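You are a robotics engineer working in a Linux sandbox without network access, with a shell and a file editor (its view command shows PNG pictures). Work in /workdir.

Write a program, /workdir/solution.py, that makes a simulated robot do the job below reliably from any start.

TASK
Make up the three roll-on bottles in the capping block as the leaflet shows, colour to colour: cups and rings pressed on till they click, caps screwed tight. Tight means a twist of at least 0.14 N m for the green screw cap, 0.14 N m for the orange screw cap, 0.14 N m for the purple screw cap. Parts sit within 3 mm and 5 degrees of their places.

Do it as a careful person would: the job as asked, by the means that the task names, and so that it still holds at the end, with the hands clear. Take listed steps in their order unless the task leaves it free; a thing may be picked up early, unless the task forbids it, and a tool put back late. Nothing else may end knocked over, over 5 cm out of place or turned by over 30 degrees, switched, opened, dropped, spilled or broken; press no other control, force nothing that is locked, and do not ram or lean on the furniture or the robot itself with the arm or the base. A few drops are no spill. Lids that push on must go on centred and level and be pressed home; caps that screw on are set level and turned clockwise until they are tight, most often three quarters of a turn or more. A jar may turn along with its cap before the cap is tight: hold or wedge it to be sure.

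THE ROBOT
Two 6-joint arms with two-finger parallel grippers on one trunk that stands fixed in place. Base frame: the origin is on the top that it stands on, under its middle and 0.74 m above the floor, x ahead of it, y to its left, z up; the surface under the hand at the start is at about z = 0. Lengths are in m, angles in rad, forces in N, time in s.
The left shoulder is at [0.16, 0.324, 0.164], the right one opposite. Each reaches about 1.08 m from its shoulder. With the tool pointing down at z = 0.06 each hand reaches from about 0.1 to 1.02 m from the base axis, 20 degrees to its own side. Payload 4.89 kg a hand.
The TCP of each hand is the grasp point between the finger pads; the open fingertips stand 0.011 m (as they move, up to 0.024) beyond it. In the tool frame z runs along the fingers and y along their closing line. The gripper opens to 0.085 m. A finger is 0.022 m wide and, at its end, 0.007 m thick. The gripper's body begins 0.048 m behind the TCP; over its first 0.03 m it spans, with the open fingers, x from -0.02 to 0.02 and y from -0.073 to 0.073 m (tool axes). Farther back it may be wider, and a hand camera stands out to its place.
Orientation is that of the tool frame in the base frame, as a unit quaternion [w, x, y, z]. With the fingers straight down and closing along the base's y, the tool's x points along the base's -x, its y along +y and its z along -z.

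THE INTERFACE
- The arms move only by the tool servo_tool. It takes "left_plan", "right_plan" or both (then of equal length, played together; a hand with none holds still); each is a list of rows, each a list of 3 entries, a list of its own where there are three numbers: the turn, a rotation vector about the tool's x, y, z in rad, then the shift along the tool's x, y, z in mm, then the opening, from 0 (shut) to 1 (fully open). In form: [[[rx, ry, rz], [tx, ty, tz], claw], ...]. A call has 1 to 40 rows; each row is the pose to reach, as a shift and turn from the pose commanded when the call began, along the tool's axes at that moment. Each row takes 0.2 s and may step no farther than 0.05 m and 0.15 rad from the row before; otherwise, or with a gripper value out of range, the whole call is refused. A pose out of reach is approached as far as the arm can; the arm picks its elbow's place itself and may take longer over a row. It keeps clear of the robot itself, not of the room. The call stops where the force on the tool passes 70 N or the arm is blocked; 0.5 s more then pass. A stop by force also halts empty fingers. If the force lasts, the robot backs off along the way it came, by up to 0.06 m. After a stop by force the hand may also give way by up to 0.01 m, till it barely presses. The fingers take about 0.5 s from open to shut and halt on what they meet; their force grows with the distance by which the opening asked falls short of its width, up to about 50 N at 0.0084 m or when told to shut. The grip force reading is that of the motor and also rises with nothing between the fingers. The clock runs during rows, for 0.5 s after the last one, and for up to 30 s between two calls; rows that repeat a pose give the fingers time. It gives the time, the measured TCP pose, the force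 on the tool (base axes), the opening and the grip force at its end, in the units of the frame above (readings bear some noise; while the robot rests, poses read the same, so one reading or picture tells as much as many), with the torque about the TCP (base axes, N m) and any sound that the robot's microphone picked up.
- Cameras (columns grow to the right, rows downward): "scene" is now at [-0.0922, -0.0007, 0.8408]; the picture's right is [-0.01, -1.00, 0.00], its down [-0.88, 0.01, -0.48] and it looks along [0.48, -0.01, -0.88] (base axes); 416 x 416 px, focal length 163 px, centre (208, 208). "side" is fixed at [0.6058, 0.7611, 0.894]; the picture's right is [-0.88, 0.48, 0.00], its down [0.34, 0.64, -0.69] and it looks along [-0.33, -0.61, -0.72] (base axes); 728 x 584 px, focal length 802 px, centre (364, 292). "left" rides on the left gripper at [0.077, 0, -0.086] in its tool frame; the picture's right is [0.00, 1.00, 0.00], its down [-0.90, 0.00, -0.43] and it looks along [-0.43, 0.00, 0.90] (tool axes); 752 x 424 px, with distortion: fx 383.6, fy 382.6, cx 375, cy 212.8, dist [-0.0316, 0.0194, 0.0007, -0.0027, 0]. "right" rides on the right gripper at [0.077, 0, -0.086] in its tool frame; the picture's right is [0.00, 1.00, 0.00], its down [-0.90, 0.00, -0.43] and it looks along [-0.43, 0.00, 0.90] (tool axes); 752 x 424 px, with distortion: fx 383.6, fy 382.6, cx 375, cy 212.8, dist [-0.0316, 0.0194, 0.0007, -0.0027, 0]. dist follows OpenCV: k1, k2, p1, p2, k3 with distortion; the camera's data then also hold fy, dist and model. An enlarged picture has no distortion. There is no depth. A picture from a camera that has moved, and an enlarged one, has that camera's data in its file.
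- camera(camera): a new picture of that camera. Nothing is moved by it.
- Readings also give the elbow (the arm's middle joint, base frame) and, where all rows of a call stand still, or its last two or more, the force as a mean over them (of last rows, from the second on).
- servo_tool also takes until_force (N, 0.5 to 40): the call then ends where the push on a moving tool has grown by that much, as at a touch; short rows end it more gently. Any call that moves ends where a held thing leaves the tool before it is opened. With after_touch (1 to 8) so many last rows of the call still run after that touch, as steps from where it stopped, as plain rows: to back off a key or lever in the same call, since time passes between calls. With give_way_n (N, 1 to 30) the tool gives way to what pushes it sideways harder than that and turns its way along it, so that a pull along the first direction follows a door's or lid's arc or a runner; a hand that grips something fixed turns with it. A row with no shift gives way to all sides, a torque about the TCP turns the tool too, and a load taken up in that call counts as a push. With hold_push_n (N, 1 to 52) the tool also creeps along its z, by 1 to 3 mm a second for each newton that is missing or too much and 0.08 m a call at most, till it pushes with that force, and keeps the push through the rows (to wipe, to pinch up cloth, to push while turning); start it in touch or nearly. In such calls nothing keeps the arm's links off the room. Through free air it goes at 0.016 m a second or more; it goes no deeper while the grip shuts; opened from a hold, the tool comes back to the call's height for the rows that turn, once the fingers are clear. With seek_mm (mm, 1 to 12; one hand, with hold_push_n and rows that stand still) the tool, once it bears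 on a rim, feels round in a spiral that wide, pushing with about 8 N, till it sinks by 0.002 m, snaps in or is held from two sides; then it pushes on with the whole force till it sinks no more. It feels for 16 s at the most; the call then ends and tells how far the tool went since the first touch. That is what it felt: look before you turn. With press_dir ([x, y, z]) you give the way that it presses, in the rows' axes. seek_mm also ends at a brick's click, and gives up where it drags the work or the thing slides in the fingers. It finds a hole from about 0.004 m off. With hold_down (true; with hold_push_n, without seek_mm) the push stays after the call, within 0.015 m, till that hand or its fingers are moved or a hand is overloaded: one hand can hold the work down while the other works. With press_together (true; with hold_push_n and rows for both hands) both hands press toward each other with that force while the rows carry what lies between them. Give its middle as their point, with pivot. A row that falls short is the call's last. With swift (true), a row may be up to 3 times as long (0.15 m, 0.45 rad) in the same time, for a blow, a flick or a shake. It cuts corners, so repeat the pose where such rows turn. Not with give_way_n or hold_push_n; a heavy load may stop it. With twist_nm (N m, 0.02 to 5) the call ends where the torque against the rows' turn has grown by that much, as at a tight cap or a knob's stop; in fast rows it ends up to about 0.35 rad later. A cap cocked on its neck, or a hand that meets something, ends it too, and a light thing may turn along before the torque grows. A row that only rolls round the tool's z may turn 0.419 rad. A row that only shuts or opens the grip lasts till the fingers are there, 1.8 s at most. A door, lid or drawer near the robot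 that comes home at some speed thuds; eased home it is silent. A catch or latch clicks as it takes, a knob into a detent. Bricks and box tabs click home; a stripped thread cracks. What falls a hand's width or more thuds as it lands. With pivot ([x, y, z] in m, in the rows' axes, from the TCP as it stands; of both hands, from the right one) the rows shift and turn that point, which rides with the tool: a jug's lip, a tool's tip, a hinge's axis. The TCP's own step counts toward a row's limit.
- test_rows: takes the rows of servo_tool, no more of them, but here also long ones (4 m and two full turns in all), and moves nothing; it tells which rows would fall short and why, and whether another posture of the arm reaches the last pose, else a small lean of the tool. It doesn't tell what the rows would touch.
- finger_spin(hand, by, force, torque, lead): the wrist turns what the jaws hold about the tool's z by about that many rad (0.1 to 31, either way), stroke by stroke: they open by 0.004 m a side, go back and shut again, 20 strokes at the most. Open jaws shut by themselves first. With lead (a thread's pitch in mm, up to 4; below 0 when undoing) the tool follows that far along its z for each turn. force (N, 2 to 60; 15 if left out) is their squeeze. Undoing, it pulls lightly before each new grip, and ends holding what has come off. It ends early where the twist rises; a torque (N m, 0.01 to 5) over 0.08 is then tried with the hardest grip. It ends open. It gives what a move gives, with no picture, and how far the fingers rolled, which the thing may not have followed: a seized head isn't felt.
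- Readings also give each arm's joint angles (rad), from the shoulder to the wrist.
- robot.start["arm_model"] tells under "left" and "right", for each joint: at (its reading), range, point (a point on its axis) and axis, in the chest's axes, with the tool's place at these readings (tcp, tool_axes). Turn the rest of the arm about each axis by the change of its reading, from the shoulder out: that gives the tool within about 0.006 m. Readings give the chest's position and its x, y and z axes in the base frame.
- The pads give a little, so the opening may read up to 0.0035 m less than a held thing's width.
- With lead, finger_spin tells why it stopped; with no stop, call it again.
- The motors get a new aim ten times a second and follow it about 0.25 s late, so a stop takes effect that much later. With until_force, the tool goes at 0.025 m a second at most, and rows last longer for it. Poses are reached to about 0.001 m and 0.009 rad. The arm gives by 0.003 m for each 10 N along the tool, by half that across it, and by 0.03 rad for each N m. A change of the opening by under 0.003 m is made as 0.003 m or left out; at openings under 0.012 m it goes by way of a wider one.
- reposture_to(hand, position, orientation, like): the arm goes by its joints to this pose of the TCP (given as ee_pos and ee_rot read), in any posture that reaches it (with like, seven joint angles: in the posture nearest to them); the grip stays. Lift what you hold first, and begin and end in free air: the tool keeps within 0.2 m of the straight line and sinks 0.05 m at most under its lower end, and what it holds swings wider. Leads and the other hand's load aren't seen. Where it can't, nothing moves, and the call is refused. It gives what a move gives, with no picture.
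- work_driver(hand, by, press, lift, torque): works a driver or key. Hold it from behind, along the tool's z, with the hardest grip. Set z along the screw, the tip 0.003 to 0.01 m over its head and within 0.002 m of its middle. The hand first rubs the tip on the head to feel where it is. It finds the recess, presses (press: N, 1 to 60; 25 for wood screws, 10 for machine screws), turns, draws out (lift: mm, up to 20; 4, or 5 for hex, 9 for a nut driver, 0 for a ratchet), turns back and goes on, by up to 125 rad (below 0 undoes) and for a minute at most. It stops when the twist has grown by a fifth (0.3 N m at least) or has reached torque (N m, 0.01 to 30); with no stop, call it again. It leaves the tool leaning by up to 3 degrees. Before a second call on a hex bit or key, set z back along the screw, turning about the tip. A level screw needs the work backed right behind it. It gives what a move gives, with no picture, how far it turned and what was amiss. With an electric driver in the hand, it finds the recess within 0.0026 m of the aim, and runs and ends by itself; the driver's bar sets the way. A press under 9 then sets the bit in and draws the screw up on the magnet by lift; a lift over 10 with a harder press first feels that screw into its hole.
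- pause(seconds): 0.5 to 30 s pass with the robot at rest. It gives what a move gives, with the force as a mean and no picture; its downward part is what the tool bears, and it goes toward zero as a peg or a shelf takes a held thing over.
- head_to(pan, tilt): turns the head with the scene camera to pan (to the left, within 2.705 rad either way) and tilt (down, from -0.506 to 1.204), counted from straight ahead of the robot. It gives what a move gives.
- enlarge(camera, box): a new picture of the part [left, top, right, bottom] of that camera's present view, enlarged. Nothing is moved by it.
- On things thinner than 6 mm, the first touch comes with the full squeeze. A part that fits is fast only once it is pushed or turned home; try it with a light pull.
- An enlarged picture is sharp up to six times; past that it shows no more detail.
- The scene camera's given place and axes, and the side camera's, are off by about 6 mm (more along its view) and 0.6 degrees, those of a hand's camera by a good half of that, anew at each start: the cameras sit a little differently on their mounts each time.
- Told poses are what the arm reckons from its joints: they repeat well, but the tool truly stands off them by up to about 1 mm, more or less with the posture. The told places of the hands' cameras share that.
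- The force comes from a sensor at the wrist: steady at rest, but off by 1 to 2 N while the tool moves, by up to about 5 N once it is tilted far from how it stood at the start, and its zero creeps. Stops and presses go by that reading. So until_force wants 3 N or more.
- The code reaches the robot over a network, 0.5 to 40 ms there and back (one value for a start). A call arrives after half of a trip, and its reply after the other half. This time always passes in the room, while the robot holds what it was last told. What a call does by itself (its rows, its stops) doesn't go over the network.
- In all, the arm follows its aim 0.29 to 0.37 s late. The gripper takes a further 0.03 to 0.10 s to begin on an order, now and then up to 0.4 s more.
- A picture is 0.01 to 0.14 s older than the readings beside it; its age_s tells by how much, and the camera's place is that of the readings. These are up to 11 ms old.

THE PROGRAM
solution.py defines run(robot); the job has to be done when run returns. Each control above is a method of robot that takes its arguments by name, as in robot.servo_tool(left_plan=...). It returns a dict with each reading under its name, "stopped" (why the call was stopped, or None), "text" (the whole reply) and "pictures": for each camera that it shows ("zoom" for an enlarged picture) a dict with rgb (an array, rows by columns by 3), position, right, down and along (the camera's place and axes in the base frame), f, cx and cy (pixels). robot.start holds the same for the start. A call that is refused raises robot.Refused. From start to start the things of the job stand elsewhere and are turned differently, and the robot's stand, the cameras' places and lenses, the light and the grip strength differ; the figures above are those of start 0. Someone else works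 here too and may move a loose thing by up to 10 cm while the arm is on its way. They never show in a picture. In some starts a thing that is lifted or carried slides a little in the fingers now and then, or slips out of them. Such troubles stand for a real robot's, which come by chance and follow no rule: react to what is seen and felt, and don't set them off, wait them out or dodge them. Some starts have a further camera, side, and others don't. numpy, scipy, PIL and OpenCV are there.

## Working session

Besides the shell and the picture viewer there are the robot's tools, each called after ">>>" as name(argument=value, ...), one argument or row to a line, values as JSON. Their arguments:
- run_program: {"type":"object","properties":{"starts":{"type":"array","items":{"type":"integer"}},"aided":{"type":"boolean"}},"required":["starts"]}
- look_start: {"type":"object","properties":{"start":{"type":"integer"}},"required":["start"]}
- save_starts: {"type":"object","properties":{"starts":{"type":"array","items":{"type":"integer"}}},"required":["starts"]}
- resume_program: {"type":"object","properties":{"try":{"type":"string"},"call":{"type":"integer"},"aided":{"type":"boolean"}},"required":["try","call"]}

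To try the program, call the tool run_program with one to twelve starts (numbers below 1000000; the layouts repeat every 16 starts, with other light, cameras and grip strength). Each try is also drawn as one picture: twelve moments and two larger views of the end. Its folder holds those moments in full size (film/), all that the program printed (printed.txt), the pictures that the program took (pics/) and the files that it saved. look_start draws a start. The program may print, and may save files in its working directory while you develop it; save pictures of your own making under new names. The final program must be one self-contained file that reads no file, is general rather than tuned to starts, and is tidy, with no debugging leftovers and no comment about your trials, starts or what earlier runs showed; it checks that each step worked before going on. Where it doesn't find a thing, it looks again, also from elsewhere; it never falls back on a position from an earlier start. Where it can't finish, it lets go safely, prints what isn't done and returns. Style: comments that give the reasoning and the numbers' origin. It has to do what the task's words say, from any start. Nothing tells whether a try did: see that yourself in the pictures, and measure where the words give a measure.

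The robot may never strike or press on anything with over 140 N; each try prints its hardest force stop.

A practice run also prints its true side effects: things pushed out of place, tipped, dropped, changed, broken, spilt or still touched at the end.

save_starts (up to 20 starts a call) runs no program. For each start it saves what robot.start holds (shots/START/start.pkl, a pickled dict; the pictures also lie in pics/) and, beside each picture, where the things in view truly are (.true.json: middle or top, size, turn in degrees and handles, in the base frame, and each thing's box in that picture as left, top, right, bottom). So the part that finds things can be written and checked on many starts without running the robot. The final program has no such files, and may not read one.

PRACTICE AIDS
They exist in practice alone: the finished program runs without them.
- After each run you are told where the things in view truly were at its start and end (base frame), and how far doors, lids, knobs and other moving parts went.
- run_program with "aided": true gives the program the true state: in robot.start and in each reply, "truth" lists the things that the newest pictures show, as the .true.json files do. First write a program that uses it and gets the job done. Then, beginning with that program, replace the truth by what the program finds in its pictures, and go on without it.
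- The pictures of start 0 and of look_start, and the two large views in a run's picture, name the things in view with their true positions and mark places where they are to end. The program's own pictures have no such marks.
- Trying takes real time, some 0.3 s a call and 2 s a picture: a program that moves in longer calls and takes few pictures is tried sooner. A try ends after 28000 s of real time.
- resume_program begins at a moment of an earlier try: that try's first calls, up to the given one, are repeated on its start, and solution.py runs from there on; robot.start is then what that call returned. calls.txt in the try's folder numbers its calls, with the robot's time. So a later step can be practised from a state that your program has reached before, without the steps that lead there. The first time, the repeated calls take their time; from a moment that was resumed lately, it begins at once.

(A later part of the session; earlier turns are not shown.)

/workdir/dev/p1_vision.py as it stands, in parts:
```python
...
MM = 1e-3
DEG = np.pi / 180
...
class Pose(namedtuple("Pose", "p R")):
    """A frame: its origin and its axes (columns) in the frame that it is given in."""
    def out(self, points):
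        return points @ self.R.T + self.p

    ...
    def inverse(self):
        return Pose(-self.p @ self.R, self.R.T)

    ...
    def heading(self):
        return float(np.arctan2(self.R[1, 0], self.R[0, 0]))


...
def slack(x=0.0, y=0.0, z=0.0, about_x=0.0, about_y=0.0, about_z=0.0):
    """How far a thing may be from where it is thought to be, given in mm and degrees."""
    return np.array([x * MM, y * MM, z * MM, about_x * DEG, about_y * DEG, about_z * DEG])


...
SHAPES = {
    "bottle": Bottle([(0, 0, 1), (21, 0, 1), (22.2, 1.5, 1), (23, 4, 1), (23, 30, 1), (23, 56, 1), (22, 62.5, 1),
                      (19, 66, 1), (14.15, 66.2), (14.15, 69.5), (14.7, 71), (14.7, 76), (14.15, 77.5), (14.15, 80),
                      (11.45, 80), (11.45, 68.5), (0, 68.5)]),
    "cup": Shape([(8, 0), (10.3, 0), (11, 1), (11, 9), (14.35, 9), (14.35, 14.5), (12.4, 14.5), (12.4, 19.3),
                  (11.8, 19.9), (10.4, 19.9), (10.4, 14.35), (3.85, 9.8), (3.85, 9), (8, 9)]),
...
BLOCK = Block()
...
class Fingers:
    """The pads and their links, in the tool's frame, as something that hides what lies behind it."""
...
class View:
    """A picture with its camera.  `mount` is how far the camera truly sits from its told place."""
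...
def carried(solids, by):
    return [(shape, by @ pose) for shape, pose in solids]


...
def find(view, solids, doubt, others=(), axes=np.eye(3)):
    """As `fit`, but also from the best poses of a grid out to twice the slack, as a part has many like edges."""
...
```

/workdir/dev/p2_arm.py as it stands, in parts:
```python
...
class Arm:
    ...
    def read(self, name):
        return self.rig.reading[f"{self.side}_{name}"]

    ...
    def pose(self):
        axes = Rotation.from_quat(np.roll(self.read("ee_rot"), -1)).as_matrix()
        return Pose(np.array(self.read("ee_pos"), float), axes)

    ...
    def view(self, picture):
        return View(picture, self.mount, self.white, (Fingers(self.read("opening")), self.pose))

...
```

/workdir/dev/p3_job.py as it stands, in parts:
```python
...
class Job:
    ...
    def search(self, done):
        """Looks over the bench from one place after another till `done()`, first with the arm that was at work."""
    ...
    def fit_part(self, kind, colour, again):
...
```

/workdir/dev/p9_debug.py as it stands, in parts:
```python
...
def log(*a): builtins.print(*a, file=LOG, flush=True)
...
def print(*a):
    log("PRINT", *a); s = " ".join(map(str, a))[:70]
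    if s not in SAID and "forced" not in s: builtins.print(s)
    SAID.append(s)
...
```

>>> run_program(
  starts=[1,7,41,42,48,54,67,82,84,85],
  aided=true,
)

```text
start 1: the program ran to its end; ended at 865 s after 409 calls; force stops 0; side effects: none; picture: runs/024_start1/film.png
truly, at the start (base frame, m): green roll-on bottle middle [0.391, 0.284, 0.048], turned -69.0 degrees; roller ball middle [0.206, 0.328, 0.022], turned -167.0 degrees; orange roll-on bottle middle [0.41, 0.201, 0.048], turned -88.0 degrees; roller ball middle [0.226, 0.245, 0.022], turned -167.0 degrees; purple roll-on bottle middle [0.372, 0.367, 0.048], turned -73.0 degrees; roller ball middle [0.245, 0.163, 0.022], turned -167.0 degrees; green ball cup middle [0.327, 0.182, 0.018], turned -77.0 degrees; green snap ring middle [0.302, -0.433, 0.014], turned -89.0 degrees; green screw cap middle [0.411, -0.347, 0.03], turned -89.0 degrees; orange ball cup middle [0.289, 0.347, 0.018], turned -77.0 degrees; orange snap ring middle [0.3, -0.263, 0.014], turned -89.0 degrees; orange screw cap middle [0.412, -0.432, 0.03], turned -89.0 degrees; purple ball cup middle [0.308, 0.265, 0.018], turned -77.0 degrees; purple snap ring middle [0.301, -0.348, 0.014], turned -89.0 degrees; purple screw cap middle [0.41, -0.262, 0.03], turned -89.0 degrees; leaflet middle [0.605, 0.095, 0.133], turned -93.0 degrees
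truly, at the end (base frame, m): green roll-on bottle middle [0.345, 0.028, 0.054], turned -90.0 degrees; roller ball middle [0.345, 0.028, 0.105], turned -120.0 degrees; orange roll-on bottle middle [0.345, -0.051, 0.054], turned -90.0 degrees; roller ball middle [0.345, -0.051, 0.105], turned -152.0 degrees; purple roll-on bottle middle [0.345, -0.128, 0.054], turned -90.0 degrees; roller ball middle [0.345, -0.128, 0.105], turned -165.0 degrees; green ball cup middle [0.345, 0.028, 0.095], turned -77.0 degrees; green snap ring middle [0.345, 0.028, 0.105], turned -165.0 degrees; green screw cap middle [0.345, 0.028, 0.102], turned -149.0 degrees; orange ball cup middle [0.345, -0.051, 0.095], turned -78.0 degrees; orange snap ring middle [0.345, -0.051, 0.105], turned -90.0 degrees; orange screw cap middle [0.345, -0.051, 0.102], turned -165.0 degrees; purple ball cup middle [0.345, -0.128, 0.095], turned -78.0 degrees; purple snap ring middle [0.345, -0.128, 0.105], turned -150.0 degrees; purple screw cap middle [0.345, -0.128, 0.102], turned -85.0 degrees; capping block middle [0.345, -0.05, 0.018], turned -90.0 degrees
orange bottle: it has slipped out of the fingers
green: done
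orange: done
purple: done

start 7: the program ran to its end; ended at 841 s after 394 calls; force stops 0; side effects: none; picture: runs/024_start7/film.png
truly, at the start (base frame, m): green roll-on bottle middle [0.449, 0.291, 0.048], turned -81.0 degrees; roller ball middle [0.277, 0.373, 0.022], turned -179.0 degrees; orange roll-on bottle middle [0.45, 0.206, 0.048], turned -100.0 degrees; roller ball middle [0.279, 0.288, 0.022], turned -179.0 degrees; purple roll-on bottle middle [0.447, 0.376, 0.048], turned -85.0 degrees; roller ball middle [0.28, 0.203, 0.022], turned -179.0 degrees; green ball cup middle [0.365, 0.204, 0.018], turned -89.0 degrees; green snap ring middle [0.328, -0.431, 0.014], turned -85.0 degrees; green screw cap middle [0.43, -0.337, 0.03], turned -85.0 degrees; orange ball cup middle [0.362, 0.374, 0.018], turned -89.0 degrees; orange snap ring middle [0.313, -0.262, 0.014], turned -85.0 degrees; orange screw cap middle [0.437, -0.422, 0.03], turned -85.0 degrees; purple ball cup middle [0.364, 0.289, 0.018], turned -89.0 degrees; purple snap ring middle [0.32, -0.347, 0.014], turned -85.0 degrees; purple screw cap middle [0.422, -0.252, 0.03], turned -85.0 degrees; leaflet middle [0.61, 0.025, 0.133], turned -90.0 degrees
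truly, at the end (base frame, m): green roll-on bottle middle [0.345, 0.028, 0.054], turned -90.0 degrees; roller ball middle [0.345, 0.028, 0.105], turned -171.0 degrees; orange roll-on bottle middle [0.345, -0.05, 0.054], turned -89.0 degrees; roller ball middle [0.345, -0.05, 0.105], turned -171.0 degrees; purple roll-on bottle middle [0.345, -0.129, 0.054], turned -90.0 degrees; roller ball middle [0.345, -0.129, 0.105], turned -146.0 degrees; green ball cup middle [0.345, 0.028, 0.095], turned -89.0 degrees; green snap ring middle [0.345, 0.028, 0.105], turned -160.0 degrees; green screw cap middle [0.345, 0.028, 0.102], turned -174.0 degrees; orange ball cup middle [0.345, -0.05, 0.095], turned -88.0 degrees; orange snap ring middle [0.345, -0.05, 0.105], turned -84.0 degrees; orange screw cap middle [0.345, -0.05, 0.102], turned -169.0 degrees; purple ball cup middle [0.345, -0.129, 0.095], turned -89.0 degrees; purple snap ring middle [0.345, -0.129, 0.105], turned -145.0 degrees; purple screw cap middle [0.345, -0.129, 0.102], turned -83.0 degrees; capping block middle [0.345, -0.05, 0.018], turned -90.0 degrees
purple bottle: it has slipped out of the fingers
green: done
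orange: done
purple: done

start 41: the program ran to its end; ended at 796 s after 391 calls; force stops 0; side effects: none; picture: runs/024_start41/film.png
truly, at the start (base frame, m): green roll-on bottle middle [0.391, 0.295, 0.048], turned -68.0 degrees; roller ball middle [0.206, 0.336, 0.022], turned -166.0 degrees; orange roll-on bottle middle [0.412, 0.213, 0.048], turned -87.0 degrees; roller ball middle [0.227, 0.253, 0.022], turned -166.0 degrees; purple roll-on bottle middle [0.37, 0.378, 0.048], turned -72.0 degrees; roller ball middle [0.248, 0.171, 0.022], turned -166.0 degrees; green ball cup middle [0.33, 0.192, 0.018], turned -76.0 degrees; green snap ring middle [0.302, -0.428, 0.014], turned -94.0 degrees; green screw cap middle [0.418, -0.35, 0.03], turned -94.0 degrees; orange ball cup middle [0.288, 0.357, 0.018], turned -76.0 degrees; orange snap ring middle [0.314, -0.258, 0.014], turned -94.0 degrees; orange screw cap middle [0.412, -0.435, 0.03], turned -94.0 degrees; purple ball cup middle [0.309, 0.274, 0.018], turned -76.0 degrees; purple screw cap middle [0.423, -0.265, 0.03], turned -94.0 degrees; capping block middle [0.345, -0.05, 0.018], turned -90.0 degrees; leaflet middle [0.608, 0.035, 0.133], turned -88.0 degrees
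truly, at the end (base frame, m): green roll-on bottle middle [0.345, 0.028, 0.054], turned -90.0 degrees; roller ball middle [0.345, 0.028, 0.105], turned -138.0 degrees; orange roll-on bottle middle [0.345, -0.051, 0.054], turned -90.0 degrees; roller ball middle [0.345, -0.051, 0.105], turned -166.0 degrees; purple roll-on bottle middle [0.345, -0.128, 0.054], turned -90.0 degrees; roller ball middle [0.345, -0.128, 0.105], turned -166.0 degrees; green ball cup middle [0.345, 0.028, 0.095], turned -75.0 degrees; green snap ring middle [0.345, 0.028, 0.105], turned 177.0 degrees; green screw cap middle [0.345, 0.028, 0.102], turned -154.0 degrees; orange ball cup middle [0.345, -0.051, 0.095], turned -76.0 degrees; orange screw cap middle [0.345, -0.051, 0.102], turned -166.0 degrees; purple ball cup middle [0.345, -0.128, 0.095], turned -77.0 degrees; purple screw cap middle [0.345, -0.128, 0.102], turned -87.0 degrees; capping block middle [0.345, -0.05, 0.018], turned -90.0 degrees; parts board middle [0.368, -0.347, 0.004], turned -94.0 degrees; leaflet middle [0.608, 0.035, 0.133], turned -88.0 degrees
green: done
orange: done
purple: done

start 42: the program ran to its end; ended at 796 s after 373 calls; force stops 0; side effects: none; picture: runs/024_start42/film.png
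truly, at the start (base frame, m): green roll-on bottle middle [0.442, 0.172, 0.048], turned -85.0 degrees; roller ball middle [0.277, 0.266, 0.022], turned 177.0 degrees; orange roll-on bottle middle [0.438, 0.087, 0.048], turned -104.0 degrees; roller ball middle [0.273, 0.181, 0.022], turned 177.0 degrees; purple roll-on bottle middle [0.447, 0.257, 0.048], turned -89.0 degrees; roller ball middle [0.268, 0.096, 0.022], turned 177.0 degrees; green ball cup middle [0.353, 0.092, 0.018], turned -93.0 degrees; green snap ring middle [0.28, -0.468, 0.014], turned -87.0 degrees; green screw cap middle [0.385, -0.377, 0.03], turned -87.0 degrees; orange ball cup middle [0.362, 0.261, 0.018], turned -93.0 degrees; orange snap ring middle [0.27, -0.299, 0.014], turned -87.0 degrees; orange screw cap middle [0.39, -0.462, 0.03], turned -87.0 degrees; purple ball cup middle [0.357, 0.176, 0.018], turned -93.0 degrees; purple snap ring middle [0.275, -0.383, 0.014], turned -87.0 degrees; purple screw cap middle [0.38, -0.293, 0.03], turned -87.0 degrees; parts board middle [0.357, 0.176, 0.007], turned -93.0 degrees
truly, at the end (base frame, m): green roll-on bottle middle [0.345, -0.021, 0.054], turned -90.0 degrees; roller ball middle [0.345, -0.021, 0.105], turned -175.0 degrees; orange roll-on bottle middle [0.345, -0.099, 0.054], turned -90.0 degrees; roller ball middle [0.345, -0.099, 0.105], turned 179.0 degrees; purple roll-on bottle middle [0.345, -0.178, 0.054], turned -90.0 degrees; roller ball middle [0.345, -0.178, 0.105], turned 173.0 degrees; green ball cup middle [0.345, -0.021, 0.095], turned -94.0 degrees; green snap ring middle [0.345, -0.021, 0.105], turned -163.0 degrees; green screw cap middle [0.345, -0.021, 0.102], turned -137.0 degrees; orange ball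 cup middle [0.345, -0.099, 0.095], turned -93.0 degrees; orange snap ring middle [0.345, -0.099, 0.105], turned -76.0 degrees; orange screw cap middle [0.345, -0.099, 0.102], turned -162.0 degrees; purple ball cup middle [0.345, -0.178, 0.095], turned -101.0 degrees; purple snap ring middle [0.345, -0.178, 0.105], turned -132.0 degrees; purple screw cap middle [0.345, -0.178, 0.102], turned -81.0 degrees; capping block middle [0.345, -0.1, 0.018], turned -90.0 degrees
green: done
orange: done
purple: done

start 48: the program ran to its end; ended at 850 s after 387 calls; force stops 0; side effects: none; picture: runs/024_start48/film.png
truly, at the start (base frame, m): green roll-on bottle middle [0.419, 0.235, 0.048], turned -92.0 degrees; roller ball middle [0.266, 0.348, 0.022], turned 170.0 degrees; orange roll-on bottle middle [0.405, 0.152, 0.048], turned -111.0 degrees; roller ball middle [0.252, 0.264, 0.022], turned 170.0 degrees; purple roll-on bottle middle [0.434, 0.319, 0.048], turned -96.0 degrees; roller ball middle [0.237, 0.181, 0.022], turned 170.0 degrees; green ball cup middle [0.321, 0.166, 0.018], turned -100.0 degrees; green snap ring middle [0.309, -0.415, 0.014], turned -88.0 degrees; green screw cap middle [0.416, -0.327, 0.03], turned -88.0 degrees; orange ball cup middle [0.35, 0.334, 0.018], turned -100.0 degrees; orange snap ring middle [0.303, -0.245, 0.014], turned -88.0 degrees; orange screw cap middle [0.418, -0.412, 0.03], turned -88.0 degrees; purple ball cup middle [0.336, 0.25, 0.018], turned -100.0 degrees; purple snap ring middle [0.306, -0.33, 0.014], turned -88.0 degrees; purple screw cap middle [0.413, -0.242, 0.03], turned -88.0 degrees; leaflet middle [0.607, 0.042, 0.133], turned -91.0 degrees
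truly, at the end (base frame, m): green roll-on bottle middle [0.345, 0.028, 0.054], turned -90.0 degrees; roller ball middle [0.345, 0.028, 0.105], turned -177.0 degrees; orange roll-on bottle middle [0.345, -0.051, 0.054], turned -90.0 degrees; roller ball middle [0.345, -0.051, 0.105], turned -179.0 degrees; purple roll-on bottle middle [0.345, -0.128, 0.054], turned -90.0 degrees; green ball cup middle [0.345, 0.028, 0.095], turned -99.0 degrees; green snap ring middle [0.345, 0.028, 0.105], turned -178.0 degrees; green screw cap middle [0.345, 0.028, 0.102], turned -140.0 degrees; orange ball cup middle [0.345, -0.051, 0.095], turned -99.0 degrees; orange screw cap middle [0.345, -0.051, 0.102], turned -164.0 degrees; purple ball cup middle [0.345, -0.128, 0.095], turned -101.0 degrees; purple screw cap middle [0.345, -0.128, 0.102], turned -90.0 degrees; capping block middle [0.345, -0.05, 0.018], turned -90.0 degrees; parts board middle [0.366, -0.328, 0.004], turned -88.0 degrees; leaflet middle [0.607, 0.042, 0.133], turned -91.0 degrees
green: done
orange: done
purple: done

start 54: the program ran to its end; ended at 820 s after 380 calls; force stops 0; side effects: none; picture: runs/024_start54/film.png
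truly, at the start (base frame, m): green roll-on bottle middle [0.414, 0.251, 0.048], turned -87.0 degrees; roller ball middle [0.252, 0.35, 0.022], turned 175.0 degrees; orange roll-on bottle middle [0.408, 0.166, 0.048], turned -106.0 degrees; roller ball middle [0.245, 0.265, 0.022], turned 175.0 degrees; purple roll-on bottle middle [0.421, 0.336, 0.048], turned -91.0 degrees; roller ball middle [0.238, 0.18, 0.022], turned 175.0 degrees; green ball cup middle [0.323, 0.173, 0.018], turned -95.0 degrees; green snap ring middle [0.303, -0.418, 0.014], turned -94.0 degrees; green screw cap middle [0.419, -0.34, 0.03], turned -94.0 degrees; orange ball cup middle [0.337, 0.343, 0.018], turned -95.0 degrees; orange snap ring middle [0.315, -0.248, 0.014], turned -94.0 degrees; orange screw cap middle [0.413, -0.425, 0.03], turned -94.0 degrees; purple ball cup middle [0.33, 0.258, 0.018], turned -95.0 degrees; purple snap ring middle [0.309, -0.333, 0.014], turned -94.0 degrees; purple screw cap middle [0.424, -0.255, 0.03], turned -94.0 degrees; leaflet middle [0.614, 0.033, 0.133], turned -90.0 degrees
truly, at the end (base frame, m): green roll-on bottle middle [0.345, 0.028, 0.054], turned -90.0 degrees; roller ball middle [0.345, 0.028, 0.105], turned 175.0 degrees; orange roll-on bottle middle [0.345, -0.051, 0.054], turned -90.0 degrees; roller ball middle [0.345, -0.051, 0.105], turned -170.0 degrees; purple roll-on bottle middle [0.345, -0.129, 0.054], turned -90.0 degrees; roller ball middle [0.345, -0.129, 0.105], turned 176.0 degrees; green ball cup middle [0.345, 0.028, 0.095], turned -95.0 degrees; green screw cap middle [0.345, 0.028, 0.102], turned -153.0 degrees; orange ball cup middle [0.345, -0.051, 0.095], turned -95.0 degrees; orange snap ring middle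 [0.345, -0.051, 0.105], turned -94.0 degrees; orange screw cap middle [0.345, -0.051, 0.102], turned -168.0 degrees; purple ball cup middle [0.345, -0.129, 0.095], turned -96.0 degrees; purple snap ring middle [0.345, -0.129, 0.105], turned -139.0 degrees; purple screw cap middle [0.345, -0.129, 0.102], turned -96.0 degrees; capping block middle [0.345, -0.05, 0.018], turned -90.0 degrees; parts board middle [0.369, -0.337, 0.004], turned -94.0 degrees
orange bottle: it has slipped out of the fingers
green: done
orange: done
purple: done

start 67: the program ran to its end; ended at 895 s after 408 calls; force stops 0; side effects: none; picture: runs/024_start67/film.png
truly, at the start (base frame, m): green roll-on bottle middle [0.413, 0.321, 0.048], turned -82.0 degrees; roller ball middle [0.244, 0.407, 0.022], turned 180.0 degrees; orange roll-on bottle middle [0.413, 0.236, 0.048], turned -101.0 degrees; roller ball middle [0.243, 0.322, 0.022], turned 180.0 degrees; purple roll-on bottle middle [0.414, 0.406, 0.048], turned -86.0 degrees; roller ball middle [0.243, 0.237, 0.022], turned 180.0 degrees; green ball cup middle [0.328, 0.237, 0.018], turned -90.0 degrees; green snap ring middle [0.28, -0.398, 0.014], turned -82.0 degrees; green screw cap middle [0.378, -0.299, 0.03], turned -82.0 degrees; orange ball cup middle [0.329, 0.407, 0.018], turned -90.0 degrees; orange snap ring middle [0.257, -0.23, 0.014], turned -82.0 degrees; orange screw cap middle [0.389, -0.383, 0.03], turned -82.0 degrees; purple ball cup middle [0.328, 0.322, 0.018], turned -90.0 degrees; purple snap ring middle [0.269, -0.314, 0.014], turned -82.0 degrees; purple screw cap middle [0.366, -0.215, 0.03], turned -82.0 degrees; capping block middle [0.345, 0.0, 0.018], turned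 -90.0 degrees
truly, at the end (base frame, m): green roll-on bottle middle [0.345, 0.079, 0.054], turned -90.0 degrees; roller ball middle [0.345, 0.079, 0.105], turned -133.0 degrees; orange roll-on bottle middle [0.345, 0.0, 0.054], turned -90.0 degrees; roller ball middle [0.345, 0.0, 0.105], turned -172.0 degrees; purple roll-on bottle middle [0.345, -0.078, 0.054], turned -90.0 degrees; roller ball middle [0.345, -0.078, 0.105], turned -161.0 degrees; green ball cup middle [0.345, 0.079, 0.095], turned -91.0 degrees; green snap ring middle [0.345, 0.079, 0.105], turned -168.0 degrees; green screw cap middle [0.345, 0.079, 0.102], turned -141.0 degrees; orange ball cup middle [0.345, 0.0, 0.095], turned -91.0 degrees; orange screw cap middle [0.345, 0.0, 0.102], turned -156.0 degrees; purple ball cup middle [0.345, -0.078, 0.095], turned -91.0 degrees; purple snap ring middle [0.345, -0.078, 0.105], turned -157.0 degrees; purple screw cap middle [0.345, -0.078, 0.102], turned -82.0 degrees; capping block middle [0.345, 0.0, 0.018], turned -90.0 degrees; parts board middle [0.328, -0.306, 0.004], turned -82.0 degrees
green bottle: it has slipped out of the fingers
green: done
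orange: done
purple: done

start 82: the program ran to its end; ended at 786 s after 382 calls; force stops 0; side effects: none; picture: runs/024_start82/film.png
truly, at the start (base frame, m): green roll-on bottle middle [0.395, 0.224, 0.048], turned -84.0 degrees; roller ball middle [0.228, 0.314, 0.022], turned 178.0 degrees; orange roll-on bottle middle [0.393, 0.139, 0.048], turned -103.0 degrees; roller ball middle [0.225, 0.229, 0.022], turned 178.0 degrees; purple roll-on bottle middle [0.398, 0.309, 0.048], turned -88.0 degrees; roller ball middle [0.223, 0.144, 0.022], turned 178.0 degrees; green ball cup middle [0.308, 0.142, 0.018], turned -92.0 degrees; green snap ring middle [0.354, -0.435, 0.014], turned -88.0 degrees; green screw cap middle [0.46, -0.346, 0.03], turned -88.0 degrees; orange ball cup middle [0.313, 0.312, 0.018], turned -92.0 degrees; orange snap ring middle [0.347, -0.265, 0.014], turned -88.0 degrees; orange screw cap middle [0.464, -0.431, 0.03], turned -88.0 degrees; purple ball cup middle [0.31, 0.227, 0.018], turned -92.0 degrees; purple snap ring middle [0.35, -0.35, 0.014], turned -88.0 degrees; purple screw cap middle [0.457, -0.261, 0.03], turned -88.0 degrees; leaflet middle [0.589, 0.017, 0.133], turned -89.0 degrees
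truly, at the end (base frame, m): green roll-on bottle middle [0.345, 0.027, 0.054], turned -90.0 degrees; roller ball middle [0.345, 0.027, 0.105], turned -158.0 degrees; orange roll-on bottle middle [0.345, -0.051, 0.054], turned -90.0 degrees; roller ball middle [0.345, -0.051, 0.105], turned -166.0 degrees; purple roll-on bottle middle [0.345, -0.129, 0.054], turned -90.0 degrees; roller ball middle [0.345, -0.129, 0.105], turned -169.0 degrees; green ball cup middle [0.345, 0.027, 0.095], turned -92.0 degrees; green snap ring middle [0.345, 0.027, 0.105], turned -163.0 degrees; green screw cap middle [0.345, 0.027, 0.102], turned -142.0 degrees; orange ball cup middle [0.345, -0.051, 0.095], turned -92.0 degrees; orange snap ring middle [0.345, -0.051, 0.105], turned -81.0 degrees; orange screw cap middle [0.345, -0.051, 0.102], turned -164.0 degrees; purple ball cup middle [0.345, -0.129, 0.095], turned -93.0 degrees; purple snap ring middle [0.345, -0.129, 0.105], turned -147.0 degrees; purple screw cap middle [0.345, -0.129, 0.102], turned -89.0 degrees; capping block middle [0.345, -0.05, 0.018], turned -90.0 degrees
green: done
orange: done
purple: done

start 84: the program ran to its end; ended at 846 s after 389 calls; force stops 0; side effects: none; picture: runs/024_start84/film.png
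truly, at the start (base frame, m): green roll-on bottle middle [0.415, 0.274, 0.048], turned -87.0 degrees; roller ball middle [0.254, 0.375, 0.022], turned 175.0 degrees; orange roll-on bottle middle [0.407, 0.19, 0.048], turned -106.0 degrees; roller ball middle [0.246, 0.29, 0.022], turned 175.0 degrees; purple roll-on bottle middle [0.423, 0.359, 0.048], turned -91.0 degrees; roller ball middle [0.238, 0.206, 0.022], turned 175.0 degrees; green ball cup middle [0.323, 0.198, 0.018], turned -95.0 degrees; green snap ring middle [0.281, -0.372, 0.014], turned -86.0 degrees; green screw cap middle [0.384, -0.279, 0.03], turned -86.0 degrees; orange ball cup middle [0.339, 0.367, 0.018], turned -95.0 degrees; orange snap ring middle [0.268, -0.203, 0.014], turned -86.0 degrees; orange screw cap middle [0.39, -0.364, 0.03], turned -86.0 degrees; purple ball cup middle [0.331, 0.282, 0.018], turned -95.0 degrees; purple snap ring middle [0.274, -0.287, 0.014], turned -86.0 degrees; purple screw cap middle [0.377, -0.194, 0.03], turned -86.0 degrees; leaflet middle [0.604, 0.022, 0.133], turned -85.0 degrees
truly, at the end (base frame, m): green roll-on bottle middle [0.345, 0.078, 0.054], turned -91.0 degrees; roller ball middle [0.345, 0.078, 0.105], turned 178.0 degrees; orange roll-on bottle middle [0.345, -0.001, 0.054], turned -90.0 degrees; roller ball middle [0.345, -0.001, 0.105], turned -177.0 degrees; purple roll-on bottle middle [0.345, -0.079, 0.054], turned -91.0 degrees; roller ball middle [0.345, -0.079, 0.105], turned -169.0 degrees; green ball cup middle [0.345, 0.078, 0.095], turned -96.0 degrees; green snap ring middle [0.345, 0.078, 0.105], turned -161.0 degrees; green screw cap middle [0.345, 0.078, 0.102], turned -144.0 degrees; orange ball cup middle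 [0.345, -0.001, 0.095], turned -96.0 degrees; orange snap ring middle [0.345, -0.001, 0.105], turned -100.0 degrees; orange screw cap middle [0.345, -0.001, 0.102], turned -160.0 degrees; purple ball cup middle [0.345, -0.079, 0.095], turned -96.0 degrees; purple snap ring middle [0.345, -0.079, 0.105], turned -147.0 degrees; purple screw cap middle [0.345, -0.079, 0.102], turned -80.0 degrees; capping block middle [0.345, 0.0, 0.018], turned -90.0 degrees
orange cup: it has been moved
green: done
orange: done
purple: done

start 85: the program ran to its end; ended at 812 s after 381 calls; force stops 0; side effects: none; picture: runs/024_start85/film.png
truly, at the start (base frame, m): green roll-on bottle middle [0.428, 0.266, 0.048], turned -80.0 degrees; roller ball middle [0.256, 0.346, 0.022], turned -178.0 degrees; orange roll-on bottle middle [0.43, 0.181, 0.048], turned -99.0 degrees; roller ball middle [0.258, 0.261, 0.022], turned -178.0 degrees; purple roll-on bottle middle [0.426, 0.351, 0.048], turned -84.0 degrees; roller ball middle [0.261, 0.176, 0.022], turned -178.0 degrees; green ball cup middle [0.346, 0.178, 0.018], turned -88.0 degrees; green snap ring middle [0.37, -0.415, 0.014], turned -91.0 degrees; green screw cap middle [0.482, -0.332, 0.03], turned -91.0 degrees; orange ball cup middle [0.341, 0.348, 0.018], turned -88.0 degrees; orange snap ring middle [0.374, -0.245, 0.014], turned -91.0 degrees; orange screw cap middle [0.48, -0.417, 0.03], turned -91.0 degrees; purple ball cup middle [0.343, 0.263, 0.018], turned -88.0 degrees; purple snap ring middle [0.372, -0.33, 0.014], turned -91.0 degrees; purple screw cap middle [0.484, -0.247, 0.03], turned -91.0 degrees; leaflet middle [0.597, 0.075, 0.133], turned -89.0 degrees
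truly, at the end (base frame, m): green roll-on bottle middle [0.345, 0.027, 0.054], turned -90.0 degrees; roller ball middle [0.345, 0.027, 0.105], turned 171.0 degrees; orange roll-on bottle middle [0.345, -0.051, 0.054], turned -90.0 degrees; roller ball middle [0.345, -0.051, 0.105], turned -174.0 degrees; purple roll-on bottle middle [0.345, -0.129, 0.054], turned -90.0 degrees; roller ball middle [0.345, -0.129, 0.105], turned -154.0 degrees; green ball cup middle [0.345, 0.027, 0.095], turned -89.0 degrees; green snap ring middle [0.345, 0.027, 0.105], turned -166.0 degrees; green screw cap middle [0.345, 0.027, 0.102], turned -150.0 degrees; orange ball cup middle [0.345, -0.051, 0.095], turned -89.0 degrees; orange snap ring middle [0.345, -0.051, 0.105], turned -92.0 degrees; orange screw cap middle [0.345, -0.051, 0.102], turned -166.0 degrees; purple ball cup middle [0.345, -0.129, 0.095], turned -89.0 degrees; purple snap ring middle [0.345, -0.129, 0.105], turned -151.0 degrees; purple screw cap middle [0.345, -0.129, 0.102], turned -86.0 degrees; capping block middle [0.345, -0.05, 0.018], turned -90.0 degrees
green: done
orange: done
purple: done
```

```bash
cd /workdir && cat > dev/caps.py <<'E'
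import sys,glob,re
for d in sorted(glob.glob(f'/workdir/runs/{int(sys.argv[1]):03d}_start*'),key=lambda d:int(d.split('start')[1])):
    L=open(d+'/log.txt').read().split('\n'); out=[]; c=None
    for l in L:
        s=l.strip()
        if m:=re.match(r'screw\(\w+, (\w+)',s): c=m[1]; out.append(f'| {c[0]}'); tz=[]; y={}
        elif s.startswith('fit_part('): c=None
        elif c and s.startswith('#') and ' Tz=' in s: tz.append(float(re.search(r'Tz=(\S+)',s)[1]))
        elif c and s.startswith('stroke -> True'): out.append(f'T{max(tz):.2f}')
        elif c and (m:=re.search(rf'truth {c} (roll-on bottle|screw cap) \[.*?, .*?, (.*?)\] yaw (\S+)',s)):
            y[m[1]]=float(m[3])
            if len(y)==2: out.append(f"b{y['roll-on bottle']:.0f} rel{(y['screw cap']-y['roll-on bottle']+180)%360-180:.0f}"); y={}
    print(d.split('_')[-1],' '.join(out))
E
python dev/caps.py 24; python dev/summ.py 24 | grep -c SEEK; python dev/summ.py 24 | grep -c PUSH; python dev/summ.py 24 84
```

```text
start1 | g T0.25 b-100 rel-59 b-90 rel-59 | o T0.57 b-100 rel-75 b-90 rel-75 | p T0.24 b-100 rel6 b-90 rel5
start7 | g T0.28 b-99 rel-84 b-90 rel-84 | o T0.26 b-100 rel-79 b-89 rel-80 | p T0.25 b-99 rel7 b-90 rel7
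start41 | g T0.34 b-100 rel-63 b-90 rel-64 | o T0.24 b-100 rel-75 b-90 rel-76 | p T0.21 b-99 rel3 b-90 rel3
start42 | g T0.22 b-100 rel-46 b-90 rel-47 | o T0.38 b-100 rel-71 b-90 rel-72 | p T0.25 b-100 rel9 b-90 rel9
start48 | g T0.25 b-100 rel-49 b-90 rel-50 | o T0.23 b-100 rel-72 b-100 rel-74 b-90 rel-74 | p T0.25 b-100 rel0 b-100 rel0 b-90 rel0
start54 | g T0.44 b-100 rel-63 b-90 rel-63 | o T0.21 b-100 rel-77 b-90 rel-78 | p T0.23 b-100 rel-6 b-90 rel-6
start67 | g T0.22 b-100 rel-51 b-100 rel-51 b-90 rel-51 | o T0.22 b-100 rel-65 b-90 rel-66 | p T0.30 b-100 rel9 b-90 rel8
start82 | g T0.24 b-100 rel-52 b-90 rel-52 | o T0.20 b-99 rel-74 b-90 rel-74 | p T0.27 b-99 rel1 b-90 rel1
start84 | g T0.24 b-100 rel-53 b-91 rel-53 | o T0.23 b-100 rel-70 b-90 rel-70 | p T0.22 b-100 rel11 b-91 rel11
start85 | g T0.30 b-100 rel-60 b-90 rel-60 | o T0.44 b-100 rel-76 b-90 rel-76 | p T0.25 b-100 rel5 b-90 rel4
3
0
== 024_start84
bottle ora h-16/0 m.80 m.69 H.59[-0.2,-0.9,-1.] H.58[-0.3,-0.7,-1.] S.00 uf5@82.1 S.68 S.68
bottle gre h3/0 m.65 m.58 H.52[0.8,-0.6,-0.4] H.51[0.7,-0.4,-0.4] S.97 uf5@82.6 S.60 S.60
bottle pur h-0/0 m.71 m.64 H.63[0.4,-0.6,-0.5] H.63[0.5,-0.5,-0.7] S.97 uf5@82.7 S.64 S.64
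cup purple h-0/0 m.52 m.53 H.49[0.3,-0.7,-0.5] H.49[0.3,-0.7,-0.5] S.67 uf5@116.1 S.50 S.55 uf36@129.2 snap
cup orange h-0/0 | PRINT orange cup: it has been moved
cup orange h-0/0 h-0/0 m.74 m.68 H.53[0.2,-0.5,-0.4] H.53[0.2,-0.5,-0.4] S.71 uf5@116.7 S.53 S.62 uf36@129.2 snap
cup green  h-0/0 m.65 m.50 H.51[0.2,-0.6,-0.4] H.52[0.2,-0.6,-0.5] S.71 uf5@116.4 S.49 S.57 uf36@129.4 snap
ball purpl h-0/0 m.00 m.89 H.91[0.9,-0.4,-0.4] H.91[0.9,-0.4,-0.4] S.67 uf5@129. S.57 S.92
ball orang h-0/5 m.00 m.89 H.93[0.8,-0.4,-1.2] H.93[0.8,-0.4,-1.3] S.70 uf5@129.4 S.61 S.96
ball green h-0/10 m.00 m.00 H.87[0.5,-0.7,-1.] H.87[0.5,-0.7,-1.] S.67 uf5@129.9 S.57 S.93
ring green h75/45 m.81 m.65 H.77[-0.4,-0.5,-0.5] H.77[-0.4,-0.5,-0.5] S.65 uf5@126.7 S.53 S.73 uf36@134.9 snap
ring orang h15/5 m.86 m.82 H.87[0.5,-0.2,-0.1] H.87[0.5,-0.2,-0.1] S.70 uf5@126.3 S.65 S.73 uf36@134.9 snap
ring purpl h60/25 m.89 m.63 H.78[1.1,0.,-0.3] H.78[1.1,0.,-0.3] S.66 uf5@128.3 S.63 S.79 uf36@135. snap
cap green  h60/20 m.86 m.83 H.87[0.1,-0.1,-0.] H.87[0.1,-0.1,-0.] S.74 uf5@125.6 S.76 S.87 tw tw tw S.71 S.84 S.73 S.86
cap orange h75/40 m.90 m.85 H.80[0.7,-0.1,0.2] H.83[-6.1,-0.1,1.1] S.75 uf5@124.4 S.76 S.90 tw tw tw S.74 S.83 S.77 S.87
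cap purple h-0/0 m.86 m.77 H.85[0.1,0.1,0.1] H.85[0.1,0.1,0.2] S.67 uf5@124.6 S.82 S.89 tw tw tw S.82 S.86 S.85 S.88 | PRINT green: done | PRINT orange: done | PRINT purple: done | END 1092.14927983284
```

View /workdir/runs/024_start84/film.png

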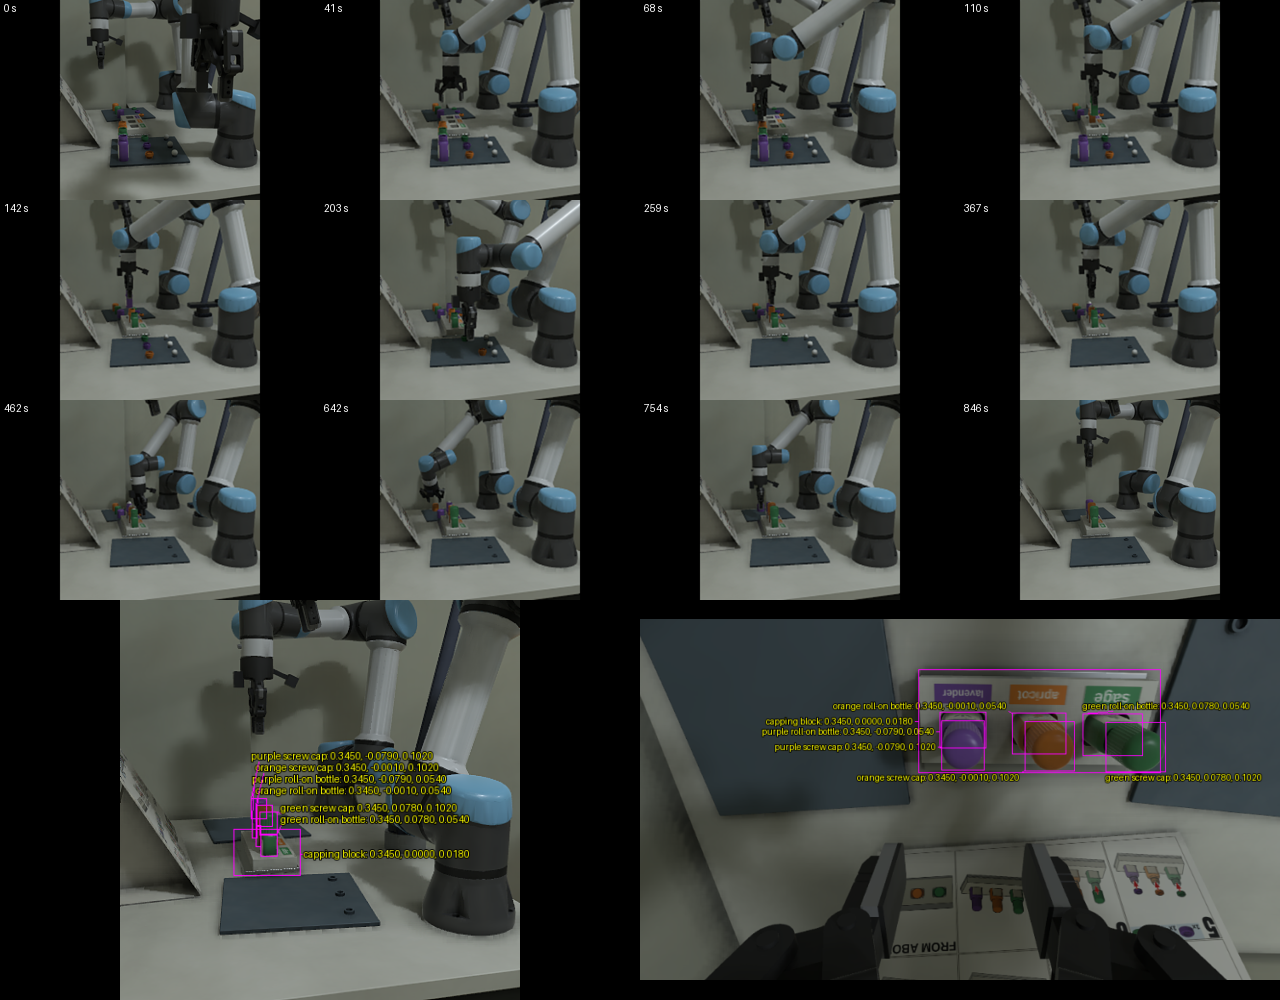

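```bash
cd /workdir && cat > dev/t50.py <<'E'
import sys,glob,re
# bottle heading: fit vs truth, in inspections after screwing
for run in sys.argv[1:]:
  for d in sorted(glob.glob(f'/workdir/runs/{int(run):03d}_start*'),key=lambda d:int(d.split('start')[1])):
    out=[]; c=None; ty=None
    for l in open(d+'/log.txt'):
        s=l.strip()
        if m:=re.match(r'screw\(\w+, (\w+)',s): c=m[1]; out.append(f'| {c[0]}')
        elif s.startswith('fit_part('): c=None
        elif c and (m:=re.search(rf'truth {c} roll-on bottle \[.*?\] yaw (\S+)',s)): ty=(float(m[1])+180)%180-90
        elif c and (m:=re.search(r"find view(\d+) \['bottle.* h=(\S+) .*agree=([\d.]+)",s)): out.append(f"v{m[1]}:{float(m[2]):.1f}/{ty:.0f}({m[3][1:]})")
    print(d.split('/')[-1],' '.join(out))
E
python dev/t50.py 24
```

```text
024_start1 | g v319:-9.6/-10(.78) v325:-0.2/0(.81) | o v360:-9.6/-10(.79) v366:-0.2/0(.78) | p v401:-9.6/-10(.81) v407:-0.3/0(.83)
024_start7 | g v304:-9.2/-9(.79) v310:0.2/0(.81) | o v346:-9.5/-10(.83) v352:0.6/1(.80) | p v386:-9.3/-9(.83) v392:0.0/0(.79)
024_start41 | g v303:-9.4/-10(.77) v309:0.3/0(.79) | o v344:-9.3/-10(.77) v350:-0.3/0(.79) | p v383:-9.1/-9(.80) v389:-0.2/0(.81)
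024_start42 | g v284:-9.4/-10(.73) v290:-0.4/0(.73) | o v325:-9.5/-10(.78) v331:0.2/0(.76) | p v365:-9.5/-10(.77) v371:0.3/0(.78)
024_start48 | g v286:-9.5/-10(.76) v292:0.0/0(.77) | o v327:7.9/-10(.52) v333:-9.4/-10(.75) v339:0.1/0(.76) | p v373:7.5/-10(.55) v379:-9.5/-10(.78) v385:-0.1/0(.77)
024_start54 | g v291:-9.4/-10(.81) v297:-0.2/0(.81) | o v331:-9.4/-10(.75) v337:0.0/0(.77) | p v372:-9.4/-10(.80) v378:-0.0/0(.80)
024_start67 | g v314:4.8/-10(.59) v320:-9.4/-10(.76) v326:0.1/0(.77) | o v360:-9.5/-10(.74) v366:-0.2/0(.75) | p v400:-9.5/-10(.82) v406:0.1/0(.83)
024_start82 | g v292:-9.6/-10(.78) v298:-0.4/0(.79) | o v333:-9.3/-9(.76) v339:-0.0/0(.76) | p v374:-9.4/-9(.79) v380:-0.4/0(.81)
024_start84 | g v298:-9.5/-10(.71) v304:-0.6/-1(.73) | o v340:-9.5/-10(.74) v346:0.1/0(.77) | p v381:-9.4/-10(.82) v387:-0.6/-1(.85)
024_start85 | g v291:-9.5/-10(.78) v297:-0.0/0(.80) | o v332:-9.5/-10(.77) v338:-0.5/0(.78) | p v373:-9.5/-10(.80) v379:-0.2/0(.79)
```

```bash
cd /workdir && cat > dev/t51.py <<'E'
import sys,glob,re,pickle,time
sys.path.insert(0,'/workdir/dev')
exec(open('/workdir/dev/p1_vision.py').read())
def load(d,n):
    p=pickle.load(open(f'{d}/v{n:03d}.pkl','rb')); p['rgb']=cv2.imread(f'{d}/v{n:03d}.png')[...,::-1].copy()
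    return View(p,p['mount'],p['white'],(Fingers(p['opening']),Pose(*p['tool']))),p
def fits(d):
    f=open(d+'/fits.pkl','rb')
    while 1:
        try: yield pickle.load(f)
        except EOFError: return
def S(l): return [(BLOCK if n=='block' else SHAPES[n],Pose(*p)) for n,p in l]
def job(d):
    res=[]
    for f in fits(d):
        if f['solids'][0][0]!='bottle' or abs(f['doubt'][0]-1.5e-3)>1e-9 or abs(f['doubt'][2]-.2e-3)>1e-9: continue
        v,p=load(d,f['n']); sol=S(f['solids']); prior=Pose(*f['prior']); old=sol[0][1]
        sol=carried(sol,prior@old.inverse())
        tb=[t for t in p['truth'] if 'bottle' in t['name'] and np.hypot(t['centre'][0]-prior.p[0],t['centre'][1]-prior.p[1])<.01]
        if not tb: continue
        ty=(tb[0]['yaw']+180)%180-90; t=time.time()
        new=find(v,sol,slack(1.5,1.5,.2,0,0,6),S(f['others']))
        res.append((d.split('/')[-1],f['n'],len(sol),ty,old.heading()/DEG-ty,new.pose.heading()/DEG-ty,np.linalg.norm(new.pose.p-old.p)/MM,f['agree'],new.agree,time.time()-t))
    return res
if __name__=='__main__':
    from multiprocessing import Pool
    R=sum(Pool(2).map(job,sorted(glob.glob('/workdir/runs/024_start*'))),[])
    A=np.array([r[3:] for r in R]); print(len(R),'old err pct',np.percentile(abs(A[:,1]),[50,90,99,100]).round(1),'new',np.percentile(abs(A[:,2]),[50,90,99,100]).round(1),'time',A[:,-1].mean())
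    for r in R:
        if abs(r[4])>2 or abs(r[5])>2 or r[6]>.3: print(r[:3],np.round(r[3:],2))
E
OMP_NUM_THREADS=1 OPENBLAS_NUM_THREADS=1 python dev/t51.py
```

```text
333 old err pct [ 0.3  0.7  3.4 17.9] new [ 0.3  0.8  3.8 17.9] time 1.2934235080226406
('024_start41', 115, 2) [0.   2.84 2.96 0.   0.56 0.56 0.86]
('024_start42', 134, 2) [0.   2.68 2.78 0.   0.57 0.57 1.61]
('024_start48', 327, 5) [-10.    17.87  17.86   0.     0.52   0.52   1.97]
('024_start48', 373, 5) [-10.    17.45  17.47   0.     0.55   0.55   1.29]
('024_start67', 134, 2) [ 0.   -2.49 -3.57  0.02  0.58  0.58  0.8 ]
('024_start67', 314, 5) [-1.000e+01  1.478e+01  1.461e+01  1.000e-02  5.900e-01  5.900e-01
  1.750e+00]
('024_start7', 113, 2) [0.   1.63 2.09 0.01 0.51 0.52 1.1 ]
('024_start7', 133, 2) [ 0.   -2.76 -3.36  0.01  0.57  0.57  0.89]
('024_start7', 153, 2) [ 0.   -2.15 -2.37  0.    0.53  0.53  0.83]
('024_start82', 94, 2) [ 0.   -2.42 -2.59  0.01  0.57  0.56  1.16]
('024_start84', 124, 2) [ 0.   -3.59 -3.86  0.01  0.53  0.53  0.9 ]
('024_start84', 144, 2) [ 0.   -2.28 -2.63  0.01  0.49  0.49  0.86]
('024_start85', 96, 2) [0.   2.73 2.89 0.01 0.57 0.57 1.04]
('024_start85', 212, 4) [ 0.   -3.04 -3.18  0.02  0.57  0.57  1.26]
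```

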